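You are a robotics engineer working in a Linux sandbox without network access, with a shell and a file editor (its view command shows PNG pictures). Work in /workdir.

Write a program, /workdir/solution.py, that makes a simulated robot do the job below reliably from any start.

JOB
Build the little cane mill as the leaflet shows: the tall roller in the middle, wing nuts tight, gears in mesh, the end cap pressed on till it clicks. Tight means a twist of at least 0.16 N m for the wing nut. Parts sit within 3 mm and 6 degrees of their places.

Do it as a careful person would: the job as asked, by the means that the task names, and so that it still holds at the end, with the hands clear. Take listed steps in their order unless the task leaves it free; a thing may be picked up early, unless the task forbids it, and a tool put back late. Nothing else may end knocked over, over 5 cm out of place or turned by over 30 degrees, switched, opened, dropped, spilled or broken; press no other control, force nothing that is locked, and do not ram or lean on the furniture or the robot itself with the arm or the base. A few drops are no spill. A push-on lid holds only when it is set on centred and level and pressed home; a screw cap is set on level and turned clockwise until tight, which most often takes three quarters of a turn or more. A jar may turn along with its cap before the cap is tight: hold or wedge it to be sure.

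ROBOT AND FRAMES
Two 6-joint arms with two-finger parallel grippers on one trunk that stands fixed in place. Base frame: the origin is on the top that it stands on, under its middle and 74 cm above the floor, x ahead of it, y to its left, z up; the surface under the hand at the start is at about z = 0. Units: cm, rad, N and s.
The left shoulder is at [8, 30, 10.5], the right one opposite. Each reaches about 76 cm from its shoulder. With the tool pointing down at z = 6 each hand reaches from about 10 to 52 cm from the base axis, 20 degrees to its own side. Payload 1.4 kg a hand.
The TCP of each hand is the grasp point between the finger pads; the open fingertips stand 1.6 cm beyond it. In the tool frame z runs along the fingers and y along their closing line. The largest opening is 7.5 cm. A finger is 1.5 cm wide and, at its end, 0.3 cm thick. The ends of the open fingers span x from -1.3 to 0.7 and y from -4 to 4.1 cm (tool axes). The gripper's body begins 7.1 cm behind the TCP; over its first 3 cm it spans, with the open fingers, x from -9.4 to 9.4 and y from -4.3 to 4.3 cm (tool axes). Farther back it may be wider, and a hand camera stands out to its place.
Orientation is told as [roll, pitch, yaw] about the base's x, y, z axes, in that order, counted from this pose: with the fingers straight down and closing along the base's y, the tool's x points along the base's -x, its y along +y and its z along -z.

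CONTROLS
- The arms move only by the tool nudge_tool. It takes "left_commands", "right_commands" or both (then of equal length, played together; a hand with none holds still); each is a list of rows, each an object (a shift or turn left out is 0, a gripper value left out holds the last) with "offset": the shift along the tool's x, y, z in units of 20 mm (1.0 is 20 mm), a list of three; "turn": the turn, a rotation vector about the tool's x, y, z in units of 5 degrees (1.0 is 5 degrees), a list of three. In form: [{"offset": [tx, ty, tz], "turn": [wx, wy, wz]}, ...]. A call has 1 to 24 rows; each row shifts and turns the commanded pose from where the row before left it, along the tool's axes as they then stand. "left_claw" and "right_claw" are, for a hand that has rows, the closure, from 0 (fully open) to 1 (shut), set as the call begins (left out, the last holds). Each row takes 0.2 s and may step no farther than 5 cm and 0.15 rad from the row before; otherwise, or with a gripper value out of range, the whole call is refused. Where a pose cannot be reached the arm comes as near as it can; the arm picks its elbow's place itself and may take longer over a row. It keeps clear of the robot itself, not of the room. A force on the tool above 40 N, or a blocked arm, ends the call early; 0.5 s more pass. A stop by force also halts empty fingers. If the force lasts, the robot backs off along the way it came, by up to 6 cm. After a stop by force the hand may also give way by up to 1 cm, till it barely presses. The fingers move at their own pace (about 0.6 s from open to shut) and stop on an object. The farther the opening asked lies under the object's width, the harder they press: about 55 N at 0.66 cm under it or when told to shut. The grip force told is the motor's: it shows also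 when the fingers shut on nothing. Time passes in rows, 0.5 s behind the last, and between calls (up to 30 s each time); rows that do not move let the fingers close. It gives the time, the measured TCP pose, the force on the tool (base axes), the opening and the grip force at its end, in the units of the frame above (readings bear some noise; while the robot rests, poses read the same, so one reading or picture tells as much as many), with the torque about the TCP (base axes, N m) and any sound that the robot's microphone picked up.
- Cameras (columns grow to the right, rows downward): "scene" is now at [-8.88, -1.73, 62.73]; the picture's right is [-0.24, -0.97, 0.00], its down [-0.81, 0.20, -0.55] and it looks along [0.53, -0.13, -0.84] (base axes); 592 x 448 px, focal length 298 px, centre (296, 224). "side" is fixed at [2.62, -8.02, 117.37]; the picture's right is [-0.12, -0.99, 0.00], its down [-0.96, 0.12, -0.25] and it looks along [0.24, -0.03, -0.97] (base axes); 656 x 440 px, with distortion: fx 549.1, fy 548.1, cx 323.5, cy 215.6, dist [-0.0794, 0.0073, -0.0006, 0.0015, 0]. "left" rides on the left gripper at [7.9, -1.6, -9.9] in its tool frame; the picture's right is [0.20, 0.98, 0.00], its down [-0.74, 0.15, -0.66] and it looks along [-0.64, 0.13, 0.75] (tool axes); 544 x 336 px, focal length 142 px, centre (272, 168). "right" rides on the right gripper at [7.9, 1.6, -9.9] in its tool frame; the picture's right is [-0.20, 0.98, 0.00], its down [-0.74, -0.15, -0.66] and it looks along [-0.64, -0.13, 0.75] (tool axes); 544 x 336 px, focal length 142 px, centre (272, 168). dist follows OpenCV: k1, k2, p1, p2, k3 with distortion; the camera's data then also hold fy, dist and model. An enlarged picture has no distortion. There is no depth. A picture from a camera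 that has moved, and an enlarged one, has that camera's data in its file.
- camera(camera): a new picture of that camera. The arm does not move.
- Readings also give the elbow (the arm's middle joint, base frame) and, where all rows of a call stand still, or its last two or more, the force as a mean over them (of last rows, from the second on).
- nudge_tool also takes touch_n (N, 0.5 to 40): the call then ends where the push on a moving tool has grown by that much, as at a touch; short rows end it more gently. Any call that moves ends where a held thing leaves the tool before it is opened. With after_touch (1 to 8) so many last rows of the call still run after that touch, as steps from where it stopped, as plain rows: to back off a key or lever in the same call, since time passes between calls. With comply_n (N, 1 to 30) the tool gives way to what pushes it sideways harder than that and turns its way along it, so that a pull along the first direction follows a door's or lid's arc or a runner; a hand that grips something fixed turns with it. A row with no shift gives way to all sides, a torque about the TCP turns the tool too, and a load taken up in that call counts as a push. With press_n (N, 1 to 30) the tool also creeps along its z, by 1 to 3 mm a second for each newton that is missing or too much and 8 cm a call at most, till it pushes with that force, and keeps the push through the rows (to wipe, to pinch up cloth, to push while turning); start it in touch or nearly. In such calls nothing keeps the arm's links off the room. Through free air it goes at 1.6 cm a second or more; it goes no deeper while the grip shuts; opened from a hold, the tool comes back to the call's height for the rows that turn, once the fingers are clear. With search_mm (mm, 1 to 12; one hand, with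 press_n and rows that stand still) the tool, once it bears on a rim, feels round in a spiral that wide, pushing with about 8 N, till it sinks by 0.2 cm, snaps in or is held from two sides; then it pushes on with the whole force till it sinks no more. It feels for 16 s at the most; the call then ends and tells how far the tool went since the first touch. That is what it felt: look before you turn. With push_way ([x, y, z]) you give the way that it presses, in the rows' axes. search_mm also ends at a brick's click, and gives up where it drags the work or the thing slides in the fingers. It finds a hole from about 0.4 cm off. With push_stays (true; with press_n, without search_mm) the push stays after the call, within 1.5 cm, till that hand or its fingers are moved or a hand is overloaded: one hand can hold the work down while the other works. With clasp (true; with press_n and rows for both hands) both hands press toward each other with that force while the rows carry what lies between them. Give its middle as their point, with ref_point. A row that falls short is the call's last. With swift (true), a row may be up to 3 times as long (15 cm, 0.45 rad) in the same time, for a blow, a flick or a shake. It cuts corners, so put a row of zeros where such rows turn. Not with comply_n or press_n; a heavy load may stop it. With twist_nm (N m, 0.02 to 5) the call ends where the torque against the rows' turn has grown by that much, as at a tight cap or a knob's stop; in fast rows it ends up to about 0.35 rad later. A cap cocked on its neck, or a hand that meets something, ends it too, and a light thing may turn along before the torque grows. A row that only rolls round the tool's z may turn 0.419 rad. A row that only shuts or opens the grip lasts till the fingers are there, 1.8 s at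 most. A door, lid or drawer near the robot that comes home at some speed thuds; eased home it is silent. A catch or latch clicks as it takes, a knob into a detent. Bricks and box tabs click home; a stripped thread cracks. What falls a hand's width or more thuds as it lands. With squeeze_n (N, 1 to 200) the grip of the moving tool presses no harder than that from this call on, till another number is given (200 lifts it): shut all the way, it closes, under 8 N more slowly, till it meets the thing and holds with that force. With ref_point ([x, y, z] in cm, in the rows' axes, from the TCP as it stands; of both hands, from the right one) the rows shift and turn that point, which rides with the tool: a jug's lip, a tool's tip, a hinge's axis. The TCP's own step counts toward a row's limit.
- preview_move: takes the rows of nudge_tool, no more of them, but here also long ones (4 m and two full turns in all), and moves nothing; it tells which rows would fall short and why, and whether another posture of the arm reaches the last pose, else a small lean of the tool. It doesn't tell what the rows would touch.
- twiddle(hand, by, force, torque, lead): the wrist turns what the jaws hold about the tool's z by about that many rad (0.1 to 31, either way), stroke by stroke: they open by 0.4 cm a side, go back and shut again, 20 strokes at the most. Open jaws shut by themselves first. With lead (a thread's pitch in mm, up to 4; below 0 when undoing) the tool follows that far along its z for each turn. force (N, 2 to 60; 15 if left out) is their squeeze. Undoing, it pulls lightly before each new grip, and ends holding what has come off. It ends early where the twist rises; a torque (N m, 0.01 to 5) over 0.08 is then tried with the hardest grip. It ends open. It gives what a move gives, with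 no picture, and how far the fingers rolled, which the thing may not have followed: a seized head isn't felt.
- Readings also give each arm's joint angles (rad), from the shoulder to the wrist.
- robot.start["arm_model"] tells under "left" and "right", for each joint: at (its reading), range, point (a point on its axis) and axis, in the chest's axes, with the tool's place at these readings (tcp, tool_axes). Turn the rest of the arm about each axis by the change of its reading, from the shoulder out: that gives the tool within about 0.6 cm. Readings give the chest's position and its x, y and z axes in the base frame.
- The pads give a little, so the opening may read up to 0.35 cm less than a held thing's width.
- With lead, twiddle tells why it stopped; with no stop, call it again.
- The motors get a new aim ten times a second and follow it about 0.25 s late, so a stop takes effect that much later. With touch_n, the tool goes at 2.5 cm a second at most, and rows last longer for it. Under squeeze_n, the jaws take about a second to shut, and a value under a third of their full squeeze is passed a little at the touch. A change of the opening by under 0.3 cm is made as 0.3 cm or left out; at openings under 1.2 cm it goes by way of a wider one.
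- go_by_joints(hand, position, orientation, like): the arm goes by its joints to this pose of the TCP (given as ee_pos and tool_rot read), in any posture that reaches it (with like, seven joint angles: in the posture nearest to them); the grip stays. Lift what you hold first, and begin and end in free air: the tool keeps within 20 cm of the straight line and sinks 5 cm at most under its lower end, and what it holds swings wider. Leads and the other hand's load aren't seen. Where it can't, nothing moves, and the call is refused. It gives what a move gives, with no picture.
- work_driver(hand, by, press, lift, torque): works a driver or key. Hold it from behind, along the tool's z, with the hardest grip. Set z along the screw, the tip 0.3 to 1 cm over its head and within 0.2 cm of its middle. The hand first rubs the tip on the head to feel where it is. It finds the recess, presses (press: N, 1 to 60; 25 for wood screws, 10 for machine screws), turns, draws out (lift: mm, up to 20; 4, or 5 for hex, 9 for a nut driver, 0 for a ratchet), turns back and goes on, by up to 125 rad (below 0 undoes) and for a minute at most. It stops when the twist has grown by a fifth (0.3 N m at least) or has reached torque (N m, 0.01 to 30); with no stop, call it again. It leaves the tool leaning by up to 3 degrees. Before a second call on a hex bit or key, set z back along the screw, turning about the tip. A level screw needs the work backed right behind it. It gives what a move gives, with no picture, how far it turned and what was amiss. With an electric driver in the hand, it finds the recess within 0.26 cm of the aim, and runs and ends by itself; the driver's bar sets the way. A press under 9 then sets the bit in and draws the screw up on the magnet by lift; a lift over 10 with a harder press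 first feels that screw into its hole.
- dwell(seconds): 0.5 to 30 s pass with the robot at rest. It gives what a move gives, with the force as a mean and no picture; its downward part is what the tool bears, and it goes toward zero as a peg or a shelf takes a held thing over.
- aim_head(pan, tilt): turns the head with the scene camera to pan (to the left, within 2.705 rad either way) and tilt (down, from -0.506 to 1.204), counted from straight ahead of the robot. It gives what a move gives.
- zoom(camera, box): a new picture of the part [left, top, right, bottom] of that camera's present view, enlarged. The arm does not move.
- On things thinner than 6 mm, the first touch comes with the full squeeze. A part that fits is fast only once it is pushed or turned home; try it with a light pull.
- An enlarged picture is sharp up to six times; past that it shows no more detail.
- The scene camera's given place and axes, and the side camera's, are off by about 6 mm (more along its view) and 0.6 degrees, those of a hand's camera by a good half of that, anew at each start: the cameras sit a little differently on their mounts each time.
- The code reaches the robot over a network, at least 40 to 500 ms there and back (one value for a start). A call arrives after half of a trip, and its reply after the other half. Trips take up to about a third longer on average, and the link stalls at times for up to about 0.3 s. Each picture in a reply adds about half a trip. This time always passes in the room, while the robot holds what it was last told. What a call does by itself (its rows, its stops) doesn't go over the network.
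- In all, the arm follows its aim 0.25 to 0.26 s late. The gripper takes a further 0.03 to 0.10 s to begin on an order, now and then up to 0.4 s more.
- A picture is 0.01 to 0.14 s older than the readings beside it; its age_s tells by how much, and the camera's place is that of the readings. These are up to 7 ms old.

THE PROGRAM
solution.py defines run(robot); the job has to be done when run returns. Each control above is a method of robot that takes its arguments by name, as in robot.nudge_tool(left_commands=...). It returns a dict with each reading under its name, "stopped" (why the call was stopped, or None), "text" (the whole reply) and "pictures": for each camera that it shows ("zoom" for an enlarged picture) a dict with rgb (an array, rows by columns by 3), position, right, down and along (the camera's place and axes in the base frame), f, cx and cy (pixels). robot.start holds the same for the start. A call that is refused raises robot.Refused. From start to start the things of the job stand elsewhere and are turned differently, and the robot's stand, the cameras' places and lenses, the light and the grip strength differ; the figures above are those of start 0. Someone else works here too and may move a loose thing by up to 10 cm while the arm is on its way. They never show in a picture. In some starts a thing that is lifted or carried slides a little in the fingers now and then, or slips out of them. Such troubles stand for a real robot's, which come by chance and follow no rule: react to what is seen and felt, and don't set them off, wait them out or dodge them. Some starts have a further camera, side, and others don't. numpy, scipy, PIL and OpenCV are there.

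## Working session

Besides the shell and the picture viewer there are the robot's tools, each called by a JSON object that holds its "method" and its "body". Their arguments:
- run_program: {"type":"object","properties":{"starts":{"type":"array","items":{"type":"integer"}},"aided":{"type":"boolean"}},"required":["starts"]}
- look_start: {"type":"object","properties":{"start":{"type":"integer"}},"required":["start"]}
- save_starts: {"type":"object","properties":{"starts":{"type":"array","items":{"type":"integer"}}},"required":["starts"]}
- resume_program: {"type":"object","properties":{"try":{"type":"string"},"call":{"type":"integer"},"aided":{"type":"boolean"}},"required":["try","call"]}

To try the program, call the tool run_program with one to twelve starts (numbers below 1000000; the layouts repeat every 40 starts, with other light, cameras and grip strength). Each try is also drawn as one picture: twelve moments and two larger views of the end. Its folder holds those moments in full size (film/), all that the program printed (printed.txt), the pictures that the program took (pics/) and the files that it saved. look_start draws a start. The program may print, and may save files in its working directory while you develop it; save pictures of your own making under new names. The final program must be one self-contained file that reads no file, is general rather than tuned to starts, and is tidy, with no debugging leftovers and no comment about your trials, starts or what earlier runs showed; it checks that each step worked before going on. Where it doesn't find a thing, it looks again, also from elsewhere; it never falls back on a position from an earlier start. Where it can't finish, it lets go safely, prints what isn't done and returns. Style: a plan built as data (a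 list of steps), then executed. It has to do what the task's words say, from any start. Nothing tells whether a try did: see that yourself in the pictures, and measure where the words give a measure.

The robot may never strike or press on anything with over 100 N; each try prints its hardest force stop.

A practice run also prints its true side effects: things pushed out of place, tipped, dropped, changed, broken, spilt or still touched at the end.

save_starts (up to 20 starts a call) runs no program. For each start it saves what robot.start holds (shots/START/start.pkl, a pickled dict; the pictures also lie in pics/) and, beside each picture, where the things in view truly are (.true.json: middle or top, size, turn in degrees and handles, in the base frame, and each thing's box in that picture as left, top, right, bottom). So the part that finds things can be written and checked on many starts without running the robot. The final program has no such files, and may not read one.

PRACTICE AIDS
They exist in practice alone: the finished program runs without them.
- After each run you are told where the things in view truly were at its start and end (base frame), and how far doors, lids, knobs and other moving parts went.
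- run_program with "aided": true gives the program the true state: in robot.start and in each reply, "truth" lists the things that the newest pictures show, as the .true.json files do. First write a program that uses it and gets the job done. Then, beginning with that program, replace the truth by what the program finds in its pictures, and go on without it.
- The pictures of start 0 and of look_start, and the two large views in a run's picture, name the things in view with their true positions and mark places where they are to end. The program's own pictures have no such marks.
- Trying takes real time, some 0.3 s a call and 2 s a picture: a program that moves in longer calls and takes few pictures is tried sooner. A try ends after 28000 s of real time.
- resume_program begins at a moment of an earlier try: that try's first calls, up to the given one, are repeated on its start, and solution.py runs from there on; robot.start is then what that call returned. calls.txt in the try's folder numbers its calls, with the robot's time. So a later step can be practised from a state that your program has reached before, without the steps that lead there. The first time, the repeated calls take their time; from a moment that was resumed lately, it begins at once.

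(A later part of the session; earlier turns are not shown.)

{"method": "run_program", "body": {"starts": [423,424,425,426,427,428,429,430]}}

```text
start 423: the program ran to its end; ended at 1847 s after 1292 calls; force stops 0; side effects: none; picture: runs/075_start423/film.png
truly, at the start (base frame, cm): bronze bush middle [46.2, 33.3, 1.2], turned 154.0 degrees; side roller middle [41.5, 25.4, 7.1], turned -14.0 degrees; iron gear middle [46.5, -32.0, 2.4], turned -90.0 degrees; bronze bush middle [31.4, 7.2, 2.4], turned -163.0 degrees; king roller middle [46.5, 8.0, 8.9], turned -90.0 degrees; iron gear middle [48.5, -42.4, 2.4], turned -161.0 degrees; bronze bush middle [13.4, -10.6, 1.2], turned -1.0 degrees; side roller middle [46.5, 17.0, 7.2], turned -90.0 degrees; iron gear middle [44.2, -54.8, 2.4], turned -162.0 degrees; spacer tube middle [27.0, 16.0, 5.0], turned -90.0 degrees; spacer tube middle [27.0, 8.0, 5.0], turned -90.0 degrees; bridge plate middle [47.5, -12.0, 2.5], turned -90.0 degrees; mill crank middle [37.0, -37.6, 4.7], turned 60.0 degrees; wing nut middle [18.0, -31.1, 1.1], turned -56.0 degrees; wing nut middle [25.9, -53.3, 2.3], turned -78.0 degrees; end cap middle [18.8, -45.6, 0.8], turned -1.0 degrees
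truly, at the end (base frame, cm): bronze bush middle [32.5, -17.0, 3.5], turned -105.0 degrees; side roller middle [32.5, -7.0, 8.5], turned -104.0 degrees; iron gear middle [32.6, -12.0, 13.5], turned -30.0 degrees; bronze bush middle [32.5, -12.0, 3.5], turned -149.0 degrees; king roller middle [32.6, -12.0, 10.2], turned 149.0 degrees; iron gear middle [32.5, -17.0, 13.5], turned -105.0 degrees; bronze bush middle [32.5, -7.0, 3.5], turned -14.0 degrees; side roller middle [32.5, -17.0, 8.5], turned -105.0 degrees; iron gear middle [32.5, -7.0, 13.5], turned -104.0 degrees; spacer tube middle [32.6, -1.2, 7.5], turned -105.0 degrees; spacer tube middle [32.6, -22.8, 7.5], turned -134.0 degrees; bridge plate middle [32.6, -12.1, 11.8], turned -90.0 degrees; mill crank middle [38.7, -8.6, 17.8], turned 29.0 degrees; wing nut middle [32.5, -1.2, 13.3], turned -44.0 degrees; wing nut middle [32.5, -22.8, 13.3], turned -56.0 degrees; end cap middle [32.7, -11.9, 17.5], turned 29.0 degrees
1549 s, put on the middle gear: the right arm fell short of its way (stopped in row 4 (right hand): the held thing left the tool; the commanded pose is now the measured one). Clearing up and looking again.
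The mill is built.

start 424: the program ran to its end; ended at 2122 s after 1188 calls; force stops 0; side effects: none; picture: runs/075_start424/film.png
truly, at the start (base frame, cm): bronze bush middle [40.2, 29.5, 2.4], turned 1.0 degrees; side roller middle [38.0, 18.6, 3.5], turned -18.0 degrees; iron gear middle [48.5, -42.7, 2.4], turned 12.0 degrees; bronze bush middle [33.5, 4.5, 2.4], turned 162.0 degrees; king roller middle [46.5, 8.0, 8.9], turned -90.0 degrees; iron gear middle [36.0, -45.1, 2.4], turned 145.0 degrees; bronze bush middle [33.7, 17.5, 2.4], turned 87.0 degrees; side roller middle [61.7, 14.5, 2.3], turned -88.0 degrees; iron gear middle [37.6, -58.5, 1.8], turned -67.0 degrees; spacer tube middle [27.0, 16.0, 5.0], turned -90.0 degrees; spacer tube middle [27.0, 8.0, 5.0], turned -90.0 degrees; bridge plate middle [47.5, -12.0, 2.5], turned -90.0 degrees; mill crank middle [33.6, -30.9, 4.7], turned 25.0 degrees; wing nut middle [18.2, -35.3, 1.1], turned -137.0 degrees; wing nut middle [24.2, -47.1, 2.3], turned -154.0 degrees; end cap middle [22.4, -42.0, 2.0], turned 124.0 degrees
truly, at the end (base frame, cm): bronze bush middle [32.5, -17.0, 3.5], turned 76.0 degrees; side roller middle [32.5, -17.0, 8.5], turned 165.0 degrees; iron gear middle [32.5, -17.0, 13.5], turned 46.0 degrees; bronze bush middle [32.5, -12.0, 3.5], turned 156.0 degrees; king roller middle [32.5, -12.0, 10.2], turned 151.0 degrees; iron gear middle [32.5, -11.9, 13.5], turned -150.0 degrees; bronze bush middle [32.5, -7.0, 3.5], turned 166.0 degrees; side roller middle [32.5, -7.0, 8.5], turned -102.0 degrees; iron gear middle [32.5, -7.0, 13.5], turned 15.0 degrees; spacer tube middle [32.5, -1.2, 7.5], turned -89.0 degrees; spacer tube middle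 [32.5, -22.8, 7.5], turned -133.0 degrees; bridge plate middle [32.5, -12.0, 11.8], turned -90.0 degrees; mill crank middle [38.4, -8.4, 17.8], turned 31.0 degrees; wing nut middle [32.5, -1.2, 13.3], turned 66.0 degrees; wing nut middle [32.5, -22.8, 13.3], turned 124.0 degrees; end cap middle [32.5, -11.9, 17.5], turned -126.0 degrees
1380 s, start the left wing nut: the wing nut is no longer where it was. Clearing up and looking again.
The mill is built.

start 425: the program ran to its end; ended at 1714 s after 1158 calls; force stops 0; side effects: none; picture: runs/075_start425/film.png
truly, at the start (base frame, cm): bronze bush middle [52.5, 12.6, 2.4], turned 38.0 degrees; side roller middle [38.5, 18.7, 7.1], turned 108.0 degrees; iron gear middle [42.6, -39.9, 2.4], turned 164.0 degrees; bronze bush middle [42.0, 12.9, 2.4], turned -4.0 degrees; king roller middle [56.1, -11.3, 2.3], turned -5.0 degrees; iron gear middle [46.5, -51.0, 2.4], turned -90.0 degrees; bronze bush middle [30.2, 13.8, 2.4], turned 75.0 degrees; side roller middle [46.5, 7.0, 7.2], turned -90.0 degrees; iron gear middle [35.9, -63.0, 2.4], turned 4.0 degrees; spacer tube middle [27.0, 6.0, 5.0], turned -90.0 degrees; spacer tube middle [27.0, -2.0, 5.0], turned -90.0 degrees; bridge plate middle [47.5, -22.0, 2.5], turned -90.0 degrees; mill crank middle [36.5, -50.7, 4.7], turned -90.0 degrees; wing nut middle [20.2, -32.0, 2.3], turned 41.0 degrees; wing nut middle [18.9, -59.4, 1.5], turned -26.0 degrees; end cap middle [26.0, -67.0, 1.3], turned -143.0 degrees
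truly, at the end (base frame, cm): bronze bush middle [32.5, -27.0, 3.5], turned -49.0 degrees; side roller middle [32.5, -17.0, 8.5], turned 46.0 degrees; iron gear middle [32.6, -21.9, 13.5], turned 150.0 degrees; bronze bush middle [32.5, -17.0, 3.5], turned -49.0 degrees; king roller middle [32.5, -21.9, 10.2], turned -31.0 degrees; iron gear middle [32.5, -27.0, 13.5], turned -76.0 degrees; bronze bush middle [32.5, -22.0, 3.5], turned 15.0 degrees; side roller middle [32.5, -27.0, 8.5], turned -74.0 degrees; iron gear middle [32.5, -17.0, 13.5], turned 105.0 degrees; spacer tube middle [32.6, -11.2, 7.5], turned -118.0 degrees; spacer tube middle [32.5, -32.8, 7.5], turned -163.0 degrees; bridge plate middle [32.5, -22.0, 11.8], turned -90.0 degrees; mill crank middle [38.6, -18.5, 17.8], turned 30.0 degrees; wing nut middle [32.5, -32.8, 13.3], turned 3.0 degrees; wing nut middle [32.5, -11.2, 13.3], turned 136.0 degrees; end cap middle [32.7, -21.9, 17.5], turned 7.0 degrees
1578 s, press on the end cap: the end cap is no longer where it was. Clearing up and looking again.
1649 s, press on the end cap: the end cap is no longer where it was. Clearing up and looking again.
The mill is built.

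start 426: the program ran to its end; ended at 1994 s after 1259 calls; force stops 0; side effects: none; picture: runs/075_start426/film.png
truly, at the start (base frame, cm): bronze bush middle [34.3, 41.0, 2.4], turned -38.0 degrees; side roller middle [49.3, 41.1, 7.1], turned -173.0 degrees; iron gear middle [42.6, -34.9, 2.4], turned 26.0 degrees; bronze bush middle [33.7, 16.7, 2.4], turned 79.0 degrees; king roller middle [46.5, 18.0, 8.9], turned -90.0 degrees; iron gear middle [48.7, -49.3, 1.2], turned 94.0 degrees; bronze bush middle [20.1, 22.5, 2.4], turned 158.0 degrees; side roller middle [52.8, 33.8, 7.1], turned 166.0 degrees; iron gear middle [34.5, -43.6, 2.4], turned 76.0 degrees; spacer tube middle [27.0, 26.0, 5.0], turned -90.0 degrees; spacer tube middle [27.0, 18.0, 5.0], turned -90.0 degrees; bridge plate middle [47.5, -2.0, 2.5], turned -90.0 degrees; mill crank middle [33.0, -24.2, 4.7], turned -92.0 degrees; wing nut middle [20.3, 8.7, 2.3], turned 172.0 degrees; wing nut middle [22.2, -38.3, 2.3], turned 167.0 degrees; end cap middle [20.3, -42.5, 2.0], turned 26.0 degrees
truly, at the end (base frame, cm): bronze bush middle [32.5, -2.0, 3.5], turned -90.0 degrees; side roller middle [32.6, -7.0, 8.5], turned 77.0 degrees; iron gear middle [32.6, -1.9, 13.5], turned 89.0 degrees; bronze bush middle [32.5, 3.0, 3.5], turned -117.0 degrees; king roller middle [32.5, -2.0, 10.2], turned 30.0 degrees; iron gear middle [32.5, 3.0, 13.5], turned 136.0 degrees; bronze bush middle [32.5, -7.0, 3.5], turned -26.0 degrees; side roller middle [32.5, 3.0, 8.5], turned 76.0 degrees; iron gear middle [32.5, -7.0, 13.5], turned 138.0 degrees; spacer tube middle [32.5, 8.8, 7.5], turned -119.0 degrees; spacer tube middle [32.5, -12.8, 7.5], turned -1.0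 degrees; bridge plate middle [32.5, -2.0, 11.8], turned -90.0 degrees; mill crank middle [38.6, 1.5, 17.8], turned 30.0 degrees; wing nut middle [32.5, -12.8, 13.3], turned 52.0 degrees; wing nut middle [32.5, 8.8, 13.3], turned -117.0 degrees; end cap middle [32.7, -1.9, 17.5], turned 68.0 degrees
258 s, put in the middle bush: the bush is no longer where it was. Clearing up and looking again.
541 s, put in the left bush: the bush is no longer where it was. Clearing up and looking again.
The mill is built.

start 427: the program ran to its end; ended at 1649 s after 1209 calls; force stops 0; side effects: none; picture: runs/075_start427/film.png
truly, at the start (base frame, cm): bronze bush middle [35.7, 30.1, 2.4], turned 32.0 degrees; side roller middle [35.8, 24.9, 3.5], turned -82.0 degrees; iron gear middle [42.3, -33.4, 2.4], turned -79.0 degrees; bronze bush middle [24.9, 21.0, 2.4], turned 121.0 degrees; king roller middle [63.6, 19.0, 2.3], turned 90.0 degrees; iron gear middle [44.4, -50.6, 2.4], turned 115.0 degrees; bronze bush middle [35.8, 17.3, 2.4], turned 167.0 degrees; side roller middle [56.7, 11.9, 2.8], turned -56.0 degrees; iron gear middle [33.7, -56.7, 2.2], turned -83.0 degrees; spacer tube middle [27.0, 16.0, 5.0], turned -90.0 degrees; spacer tube middle [27.0, 8.0, 5.0], turned -90.0 degrees; bridge plate middle [47.5, -12.0, 2.5], turned -90.0 degrees; mill crank middle [36.5, -40.7, 4.7], turned -90.0 degrees; wing nut middle [20.9, -34.9, 2.3], turned -17.0 degrees; wing nut middle [30.7, -48.4, 2.3], turned 149.0 degrees; end cap middle [25.1, -45.6, 2.0], turned -67.0 degrees
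truly, at the end (base frame, cm): bronze bush middle [32.5, -17.0, 3.5], turned 176.0 degrees; side roller middle [32.5, -17.0, 8.5], turned -45.0 degrees; iron gear middle [32.6, -12.0, 13.5], turned -90.0 degrees; bronze bush middle [32.5, -7.0, 3.5], turned -121.0 degrees; king roller middle [32.6, -12.0, 10.2], turned -29.0 degrees; iron gear middle [32.5, -17.0, 13.5], turned -166.0 degrees; bronze bush middle [32.5, -12.0, 3.5], turned 137.0 degrees; side roller middle [32.5, -7.1, 8.5], turned -134.0 degrees; iron gear middle [32.5, -7.0, 13.5], turned -16.0 degrees; spacer tube middle [32.6, -1.2, 7.5], turned -105.0 degrees; spacer tube middle [32.6, -22.8, 7.5], turned -129.0 degrees; bridge plate middle [32.5, -12.0, 11.8], turned -90.0 degrees; mill crank middle [38.5, -8.5, 17.8], turned 31.0 degrees; wing nut middle [32.5, -1.2, 13.3], turned -133.0 degrees; wing nut middle [32.5, -22.8, 13.3], turned 123.0 degrees; end cap middle [32.6, -12.0, 17.5], turned -7.0 degrees
The mill is built.

start 428: the program ran to its end; ended at 1346 s after 1036 calls; force stops 0; side effects: none; picture: runs/075_start428/film.png
truly, at the start (base frame, cm): bronze bush middle [49.2, 29.6, 2.4], turned 92.0 degrees; side roller middle [43.0, 32.8, 5.9], turned -76.0 degrees; iron gear middle [46.5, -32.0, 2.4], turned -90.0 degrees; bronze bush middle [37.7, 20.8, 2.4], turned -4.0 degrees; king roller middle [46.5, 8.0, 8.9], turned -90.0 degrees; iron gear middle [46.0, -39.4, 2.4], turned -2.0 degrees; bronze bush middle [22.4, 23.9, 2.4], turned 47.0 degrees; side roller middle [50.9, 14.8, 7.1], turned -26.0 degrees; iron gear middle [33.2, -57.2, 2.1], turned 127.0 degrees; spacer tube middle [27.0, 16.0, 5.0], turned -90.0 degrees; spacer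 tube middle [27.0, 8.0, 5.0], turned -90.0 degrees; bridge plate middle [47.5, -12.0, 2.5], turned -90.0 degrees; mill crank middle [36.5, -40.7, 4.7], turned -90.0 degrees; wing nut middle [18.0, -10.1, 1.1], turned 161.0 degrees; wing nut middle [23.9, -40.4, 2.3], turned 52.0 degrees; end cap middle [23.2, -50.7, 2.0], turned -72.0 degrees
truly, at the end (base frame, cm): bronze bush middle [32.5, -7.0, 3.5], turned 17.0 degrees; side roller middle [32.5, -7.0, 8.5], turned -166.0 degrees; iron gear middle [32.5, -11.9, 13.5], turned -31.0 degrees; bronze bush middle [32.5, -12.0, 3.5], turned -43.0 degrees; king roller middle [32.5, -11.9, 10.2], turned 149.0 degrees; iron gear middle [32.5, -16.9, 13.5], turned 76.0 degrees; bronze bush middle [32.5, -16.9, 3.5], turned -59.0 degrees; side roller middle [32.5, -17.0, 8.5], turned -43.0 degrees; iron gear middle [32.5, -7.0, 13.5], turned -105.0 degrees; spacer tube middle [32.6, -1.2, 7.5], turned -106.0 degrees; spacer tube middle [32.5, -22.8, 7.5], turned -134.0 degrees; bridge plate middle [32.5, -11.9, 11.8], turned -90.0 degrees; mill crank middle [38.5, -8.5, 17.8], turned 29.0 degrees; wing nut middle [32.5, -1.2, 13.3], turned 46.0 degrees; wing nut middle [32.5, -22.8, 13.3], turned 33.0 degrees; end cap middle [32.6, -11.9, 17.5], turned 17.0 degrees
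The mill is built.

start 429: the program ran to its end; ended at 1605 s after 1197 calls; force stops 0; side effects: none; picture: runs/075_start429/film.png
truly, at the start (base frame, cm): bronze bush middle [36.1, 29.1, 2.4], turned -130.0 degrees; side roller middle [42.6, 36.8, 2.3], turned -159.0 degrees; iron gear middle [39.6, -29.6, 2.4], turned -87.0 degrees; bronze bush middle [32.3, 9.5, 2.4], turned -127.0 degrees; king roller middle [41.1, 0.1, 3.5], turned 1.0 degrees; iron gear middle [48.2, -40.1, 2.4], turned -122.0 degrees; bronze bush middle [30.9, 24.5, 2.4], turned 90.0 degrees; side roller middle [57.7, 20.8, 2.3], turned 115.0 degrees; iron gear middle [48.0, -58.7, 1.8], turned -7.0 degrees; spacer tube middle [27.0, 16.0, 5.0], turned -90.0 degrees; spacer tube middle [27.0, 8.0, 5.0], turned -90.0 degrees; bridge plate middle [47.5, -12.0, 2.5], turned -90.0 degrees; mill crank middle [34.8, -45.8, 4.7], turned -84.0 degrees; wing nut middle [20.7, -34.2, 2.3], turned 9.0 degrees; wing nut middle [17.6, -43.5, 1.1], turned 4.0 degrees; end cap middle [29.5, -40.6, 2.0], turned 115.0 degrees
truly, at the end (base frame, cm): bronze bush middle [32.5, -17.0, 3.5], turned 139.0 degrees; side roller middle [32.6, -17.0, 8.5], turned -44.0 degrees; iron gear middle [32.6, -17.0, 13.5], turned -103.0 degrees; bronze bush middle [32.5, -12.0, 3.5], turned -132.0 degrees; king roller middle [32.6, -12.1, 10.2], turned 150.0 degrees; iron gear middle [32.5, -12.0, 13.5], turned -90.0 degrees; bronze bush middle [32.5, -7.1, 3.5], turned 148.0 degrees; side roller middle [32.5, -7.1, 8.5], turned 48.0 degrees; iron gear middle [32.5, -7.1, 13.5], turned 45.0 degrees; spacer tube middle [32.5, -1.2, 7.5], turned 135.0 degrees; spacer tube middle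 [32.5, -22.8, 7.5], turned -135.0 degrees; bridge plate middle [32.5, -12.0, 11.8], turned -90.0 degrees; mill crank middle [38.5, -8.5, 17.8], turned 31.0 degrees; wing nut middle [32.5, -22.8, 13.3], turned 37.0 degrees; wing nut middle [32.5, -1.2, 13.3], turned -22.0 degrees; end cap middle [32.6, -12.0, 17.5], turned 177.0 degrees
379 s, put in the left bush: the bush is no longer where it was. Clearing up and looking again.
The mill is built.

start 430: the program ran to its end; ended at 1901 s after 1102 calls; force stops 0; side effects: none; picture: runs/075_start430/film.png
truly, at the start (base frame, cm): bronze bush middle [39.5, 28.1, 2.4], turned 127.0 degrees; side roller middle [53.8, 28.3, 5.9], turned -36.0 degrees; iron gear middle [47.2, -36.9, 2.4], turned -160.0 degrees; bronze bush middle [31.3, 16.8, 2.4], turned -167.0 degrees; king roller middle [52.8, 13.5, 8.8], turned -99.0 degrees; iron gear middle [39.1, -57.4, 2.0], turned 177.0 degrees; bronze bush middle [43.5, 5.1, 2.4], turned 163.0 degrees; side roller middle [46.5, 17.0, 7.2], turned -90.0 degrees; iron gear middle [49.1, -54.9, 2.4], turned 109.0 degrees; spacer tube middle [27.0, 16.0, 5.0], turned -90.0 degrees; spacer tube middle [27.0, 8.0, 5.0], turned -90.0 degrees; bridge plate middle [47.5, -12.0, 2.5], turned -90.0 degrees; mill crank middle [37.6, -41.9, 4.7], turned -112.0 degrees; wing nut middle [21.4, -34.5, 2.3], turned -69.0 degrees; wing nut middle [19.0, -42.7, 1.1], turned -106.0 degrees; end cap middle [30.1, -55.5, 2.0], turned -27.0 degrees
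truly, at the end (base frame, cm): bronze bush middle [32.5, -12.0, 3.5], turned 81.0 degrees; side roller middle [32.6, -6.9, 8.5], turned -107.0 degrees; iron gear middle [32.7, -11.9, 13.5], turned -150.0 degrees; bronze bush middle [32.5, -7.0, 3.5], turned 136.0 degrees; king roller middle [32.6, -12.0, 10.2], turned -150.0 degrees; iron gear middle [32.5, -6.9, 13.5], turned -105.0 degrees; bronze bush middle [32.6, -17.0, 3.5], turned 120.0 degrees; side roller middle [32.6, -17.0, 8.5], turned -106.0 degrees; iron gear middle [32.6, -17.0, 13.5], turned -166.0 degrees; spacer tube middle [32.5, -1.3, 7.5], turned 135.0 degrees; spacer tube middle [32.6, -22.8, 7.5], turned -133.0 degrees; bridge plate middle [32.6, -12.0, 11.8], turned -90.0 degrees; mill crank middle [38.7, -8.5, 17.7], turned 30.0 degrees; wing nut middle [32.5, -22.8, 13.3], turned -57.0 degrees; wing nut middle [32.5, -1.2, 13.3], turned -38.0 degrees; end cap middle [32.8, -11.9, 17.5], turned 54.0 degrees
880 s, put on the bridge: the right arm fell short of its way (stopped in row 4 (right hand): the held thing left the tool; the commanded pose is now the measured one). Clearing up and looking again.
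1537 s, mesh the right gear: the gear slipped out of the fingers. Clearing up and looking again.
The mill is built.
```

```bash
cd /workdir && ls runs/075_start430 runs/075_start430/film | head -40; python3 - <<'EOF'
import glob, cv2, numpy as np
ims=[]
for s in range(423,431):
    fs=sorted(glob.glob(f'runs/075_start{s}/film/*'))
    print(s, [f.split('/')[-1] for f in fs[-3:]], cv2.imread(fs[-1]).shape if fs[-1].endswith(('png','jpg')) else '')
EOF
```

```text
runs/075_start430:
calls.txt
film
film.png
pics
printed.txt
solution.py

runs/075_start430/film:
00_0s.png
01_48s.png
02_99s.png
03_151s.png
04_266s.png
05_431s.png
06_689s.png
07_908s.png
08_1116s.png
09_1308s.png
10_1612s.png
11_1901s.png
423 ['09_1346s.png', '10_1660s.png', '11_1847s.png'] (400, 640, 3)
424 ['09_1403s.png', '10_1728s.png', '11_2122s.png'] (400, 640, 3)
425 ['09_1220s.png', '10_1505s.png', '11_1714s.png'] (400, 640, 3)
426 ['09_1379s.png', '10_1702s.png', '11_1994s.png'] (400, 640, 3)
427 ['09_1203s.png', '10_1482s.png', '11_1649s.png'] (400, 640, 3)
428 ['09_1037s.png', '10_1212s.png', '11_1346s.png'] (400, 640, 3)
429 ['09_1117s.png', '10_1373s.png', '11_1605s.png'] (400, 640, 3)
430 ['09_1308s.png', '10_1612s.png', '11_1901s.png'] (400, 640, 3)
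```

View /workdir/runs/075_start430/film.png

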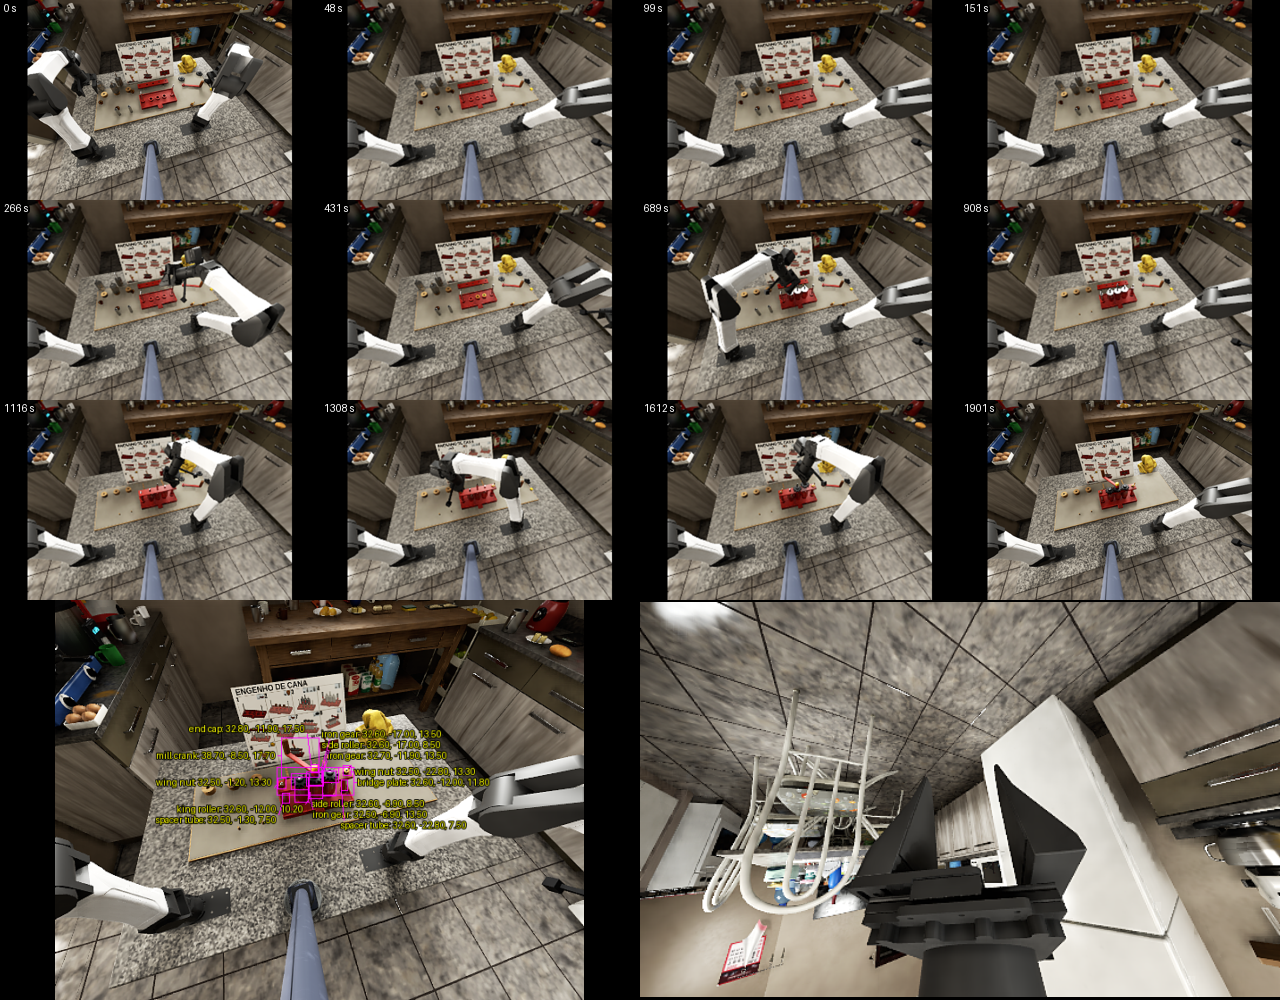

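{"method": "run_program", "body": {"starts": [431,432]}}

```text
start 431: the program ran to its end; ended at 1345 s after 988 calls; force stops 0; side effects: none; picture: runs/076_start431/film.png
truly, at the start (base frame, cm): bronze bush middle [52.1, 39.9, 2.4], turned -23.0 degrees; side roller middle [42.6, 46.6, 2.3], turned 24.0 degrees; iron gear middle [46.5, -22.0, 2.4], turned -90.0 degrees; bronze bush middle [23.6, 30.1, 2.4], turned 19.0 degrees; king roller middle [46.5, 18.0, 8.9], turned -90.0 degrees; iron gear middle [46.5, -31.0, 2.4], turned -90.0 degrees; bronze bush middle [39.9, 29.6, 2.4], turned 142.0 degrees; side roller middle [52.6, 26.5, 7.1], turned 174.0 degrees; iron gear middle [42.6, -44.9, 2.4], turned 85.0 degrees; spacer tube middle [27.0, 26.0, 5.0], turned -90.0 degrees; spacer tube middle [27.0, 18.0, 5.0], turned -90.0 degrees; bridge plate middle [47.5, -2.0, 2.5], turned -90.0 degrees; mill crank middle [36.5, -30.7, 4.7], turned -90.0 degrees; wing nut middle [18.4, -1.5, 1.1], turned -48.0 degrees; wing nut middle [22.0, -42.0, 2.3], turned 154.0 degrees; end cap middle [28.5, -42.9, 2.0], turned -62.0 degrees
truly, at the end (base frame, cm): bronze bush middle [32.6, 3.0, 3.5], turned -100.0 degrees; side roller middle [32.6, 3.0, 8.5], turned -73.0 degrees; iron gear middle [32.6, 3.0, 13.5], turned -15.0 degrees; bronze bush middle [32.5, -6.9, 3.5], turned 109.0 degrees; king roller middle [32.6, -2.0, 10.2], turned -150.0 degrees; iron gear middle [32.6, -2.0, 13.5], turned -91.0 degrees; bronze bush middle [32.5, -2.0, 3.5], turned 90.0 degrees; side roller middle [32.6, -6.9, 8.5], turned 77.0 degrees; iron gear middle [32.6, -6.9, 13.5], turned 135.0 degrees; spacer tube middle [32.6, 8.8, 7.5],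 turned -135.0 degrees; spacer tube middle [32.5, -12.8, 7.5], turned 0.0 degrees; bridge plate middle [32.6, -2.0, 11.8], turned -90.0 degrees; mill crank middle [38.6, 1.4, 17.8], turned 29.0 degrees; wing nut middle [32.5, -12.8, 13.3], turned 143.0 degrees; wing nut middle [32.5, 8.8, 13.3], turned -117.0 degrees; end cap middle [32.7, -1.9, 17.5], turned 21.0 degrees
The mill is built.

start 432: the program ran to its end; ended at 1524 s after 1107 calls; force stops 0; side effects: none; picture: runs/076_start432/film.png
truly, at the start (base frame, cm): bronze bush middle [50.2, 24.9, 2.4], turned -139.0 degrees; side roller middle [51.3, 41.4, 2.3], turned 0.0 degrees; iron gear middle [47.2, -39.2, 2.4], turned 161.0 degrees; bronze bush middle [22.7, 21.0, 2.4], turned 141.0 degrees; king roller middle [46.5, 8.0, 8.9], turned -90.0 degrees; iron gear middle [34.8, -55.4, 2.4], turned 128.0 degrees; bronze bush middle [34.0, 20.4, 2.4], turned 98.0 degrees; side roller middle [40.8, 29.3, 7.1], turned 43.0 degrees; iron gear middle [48.1, -58.1, 1.9], turned 144.0 degrees; spacer tube middle [27.0, 16.0, 5.0], turned -90.0 degrees; spacer tube middle [27.0, 8.0, 5.0], turned -90.0 degrees; bridge plate middle [47.5, -12.0, 2.5], turned -90.0 degrees; mill crank middle [40.2, -37.6, 4.7], turned 94.0 degrees; wing nut middle [21.4, -29.2, 2.3], turned 53.0 degrees; wing nut middle [23.6, -44.0, 2.3], turned 53.0 degrees; end cap middle [30.0, -44.9, 2.0], turned -36.0 degrees
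truly, at the end (base frame, cm): bronze bush middle [32.5, -7.0, 3.5], turned 152.0 degrees; side roller middle [32.4, -7.0, 8.5], turned -48.0 degrees; iron gear middle [32.5, -17.0, 13.5], turned 165.0 degrees; bronze bush middle [32.5, -17.0, 3.5], turned 24.0 degrees; king roller middle [32.5, -12.0, 10.2], turned -30.0 degrees; iron gear middle [32.5, -12.0, 13.5], turned 150.0 degrees; bronze bush middle [32.5, -12.0, 3.5], turned 44.0 degrees; side roller middle [32.5, -17.0, 8.5], turned -13.0 degrees; iron gear middle [32.5, -7.0, 13.5], turned -166.0 degrees; spacer tube middle [32.6, -1.1, 7.5], turned -89.0 degrees; spacer tube middle [32.5, -22.8, 7.5], turned -135.0 degrees; bridge plate middle [32.5, -12.0, 11.8], turned -90.0 degrees; mill crank middle [38.4, -8.5, 17.8], turned 30.0 degrees; wing nut middle [32.5, -1.2, 13.3], turned 48.0 degrees; wing nut middle [32.5, -22.8, 13.3], turned 33.0 degrees; end cap middle [32.5, -12.0, 17.5], turned -36.0 degrees
The mill is built.
```

```bash
cd /workdir && cmp solution.py /tmp/final_075.py && echo same
```

```text
same
```

```bash
cd /workdir && python3 - <<'EOF'
import glob, cv2, numpy as np
tiles=[]
for s in range(423,433):
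    d=glob.glob(f'runs/07[56]_start{s}')[0]
    fs=sorted(glob.glob(d+'/pics/*.png'), key=lambda f:int(f.split('/')[-1].split('_')[0]))
    import json
    pick=fs[-2]
    im=cv2.imread(pick); im=cv2.resize(im,(400,300))
    cv2.putText(im,str(s),(5,22),0,0.7,(0,255,255),2); tiles.append(im)
tiles+= [np.zeros_like(tiles[0])]*2
cv2.imwrite('/tmp/ends.png', np.vstack([np.hstack(tiles[i:i+4]) for i in (0,4,8)]))
EOF
head -30 solution.py; grep -nE "^import|^from" solution.py; grep -nEi "\bopen\(|pickle|truth|imwrite|imread|start [0-9]|trial|debug|TODO|earlier run" solution.py; grep -c "print(" solution.py; grep -n "print(" solution.py; wc -l solution.py
```

```text
import copy
import itertools
import math
import re
from contextlib import suppress
from dataclasses import astuple, dataclass
from functools import lru_cache

import cv2
import numpy as np
from scipy import ndimage, optimize, spatial
from scipy.spatial.transform import Rotation

# ---------------------------------------------------------------- rigid motions (cm, rad)

X, Y, Z = np.eye(3)
DEG = math.pi / 180
TOOL_DOWN = np.diag([-1.0, 1.0, -1.0])


def unit(v):
    v = np.asarray(v, float)
    return v / max(np.linalg.norm(v), 1e-12)


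def cross(a, b):
    a, b = np.asarray(a, float), np.asarray(b, float)
    return a[..., [1, 2, 0]] * b[..., [2, 0, 1]] - a[..., [2, 0, 1]] * b[..., [1, 2, 0]]


1:import copy
2:import itertools
3:import math
4:import re
5:from contextlib import suppress
6:from dataclasses import astuple, dataclass
7:from functools import lru_cache
9:import cv2
10:import numpy as np
11:from scipy import ndimage, optimize, spatial
12:from scipy.spatial.transform import Rotation
3
2963:                print(f"{self.link.last['time_s']:.0f} s, {step.name}: {mishap}. Clearing up and looking again.")
2987:        print("The mill is built.")
2989:        print(f"Stopped: {mishap}. Not done: {'; '.join(step.name for step in builder.to_do())}.")
2990 solution.py
```

View /tmp/ends.png

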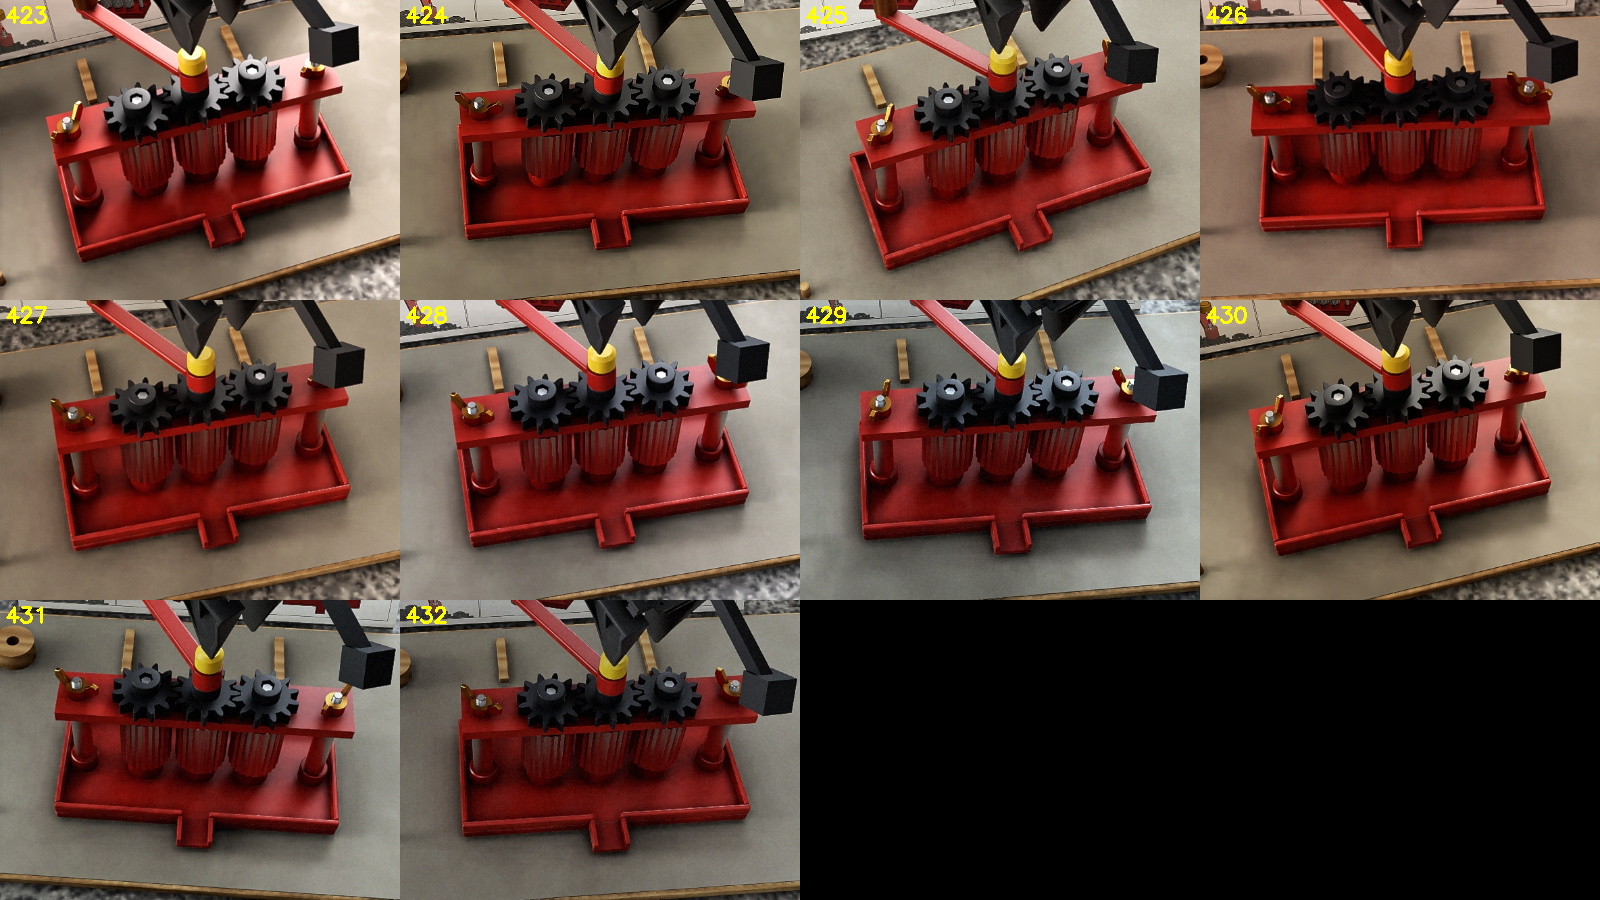

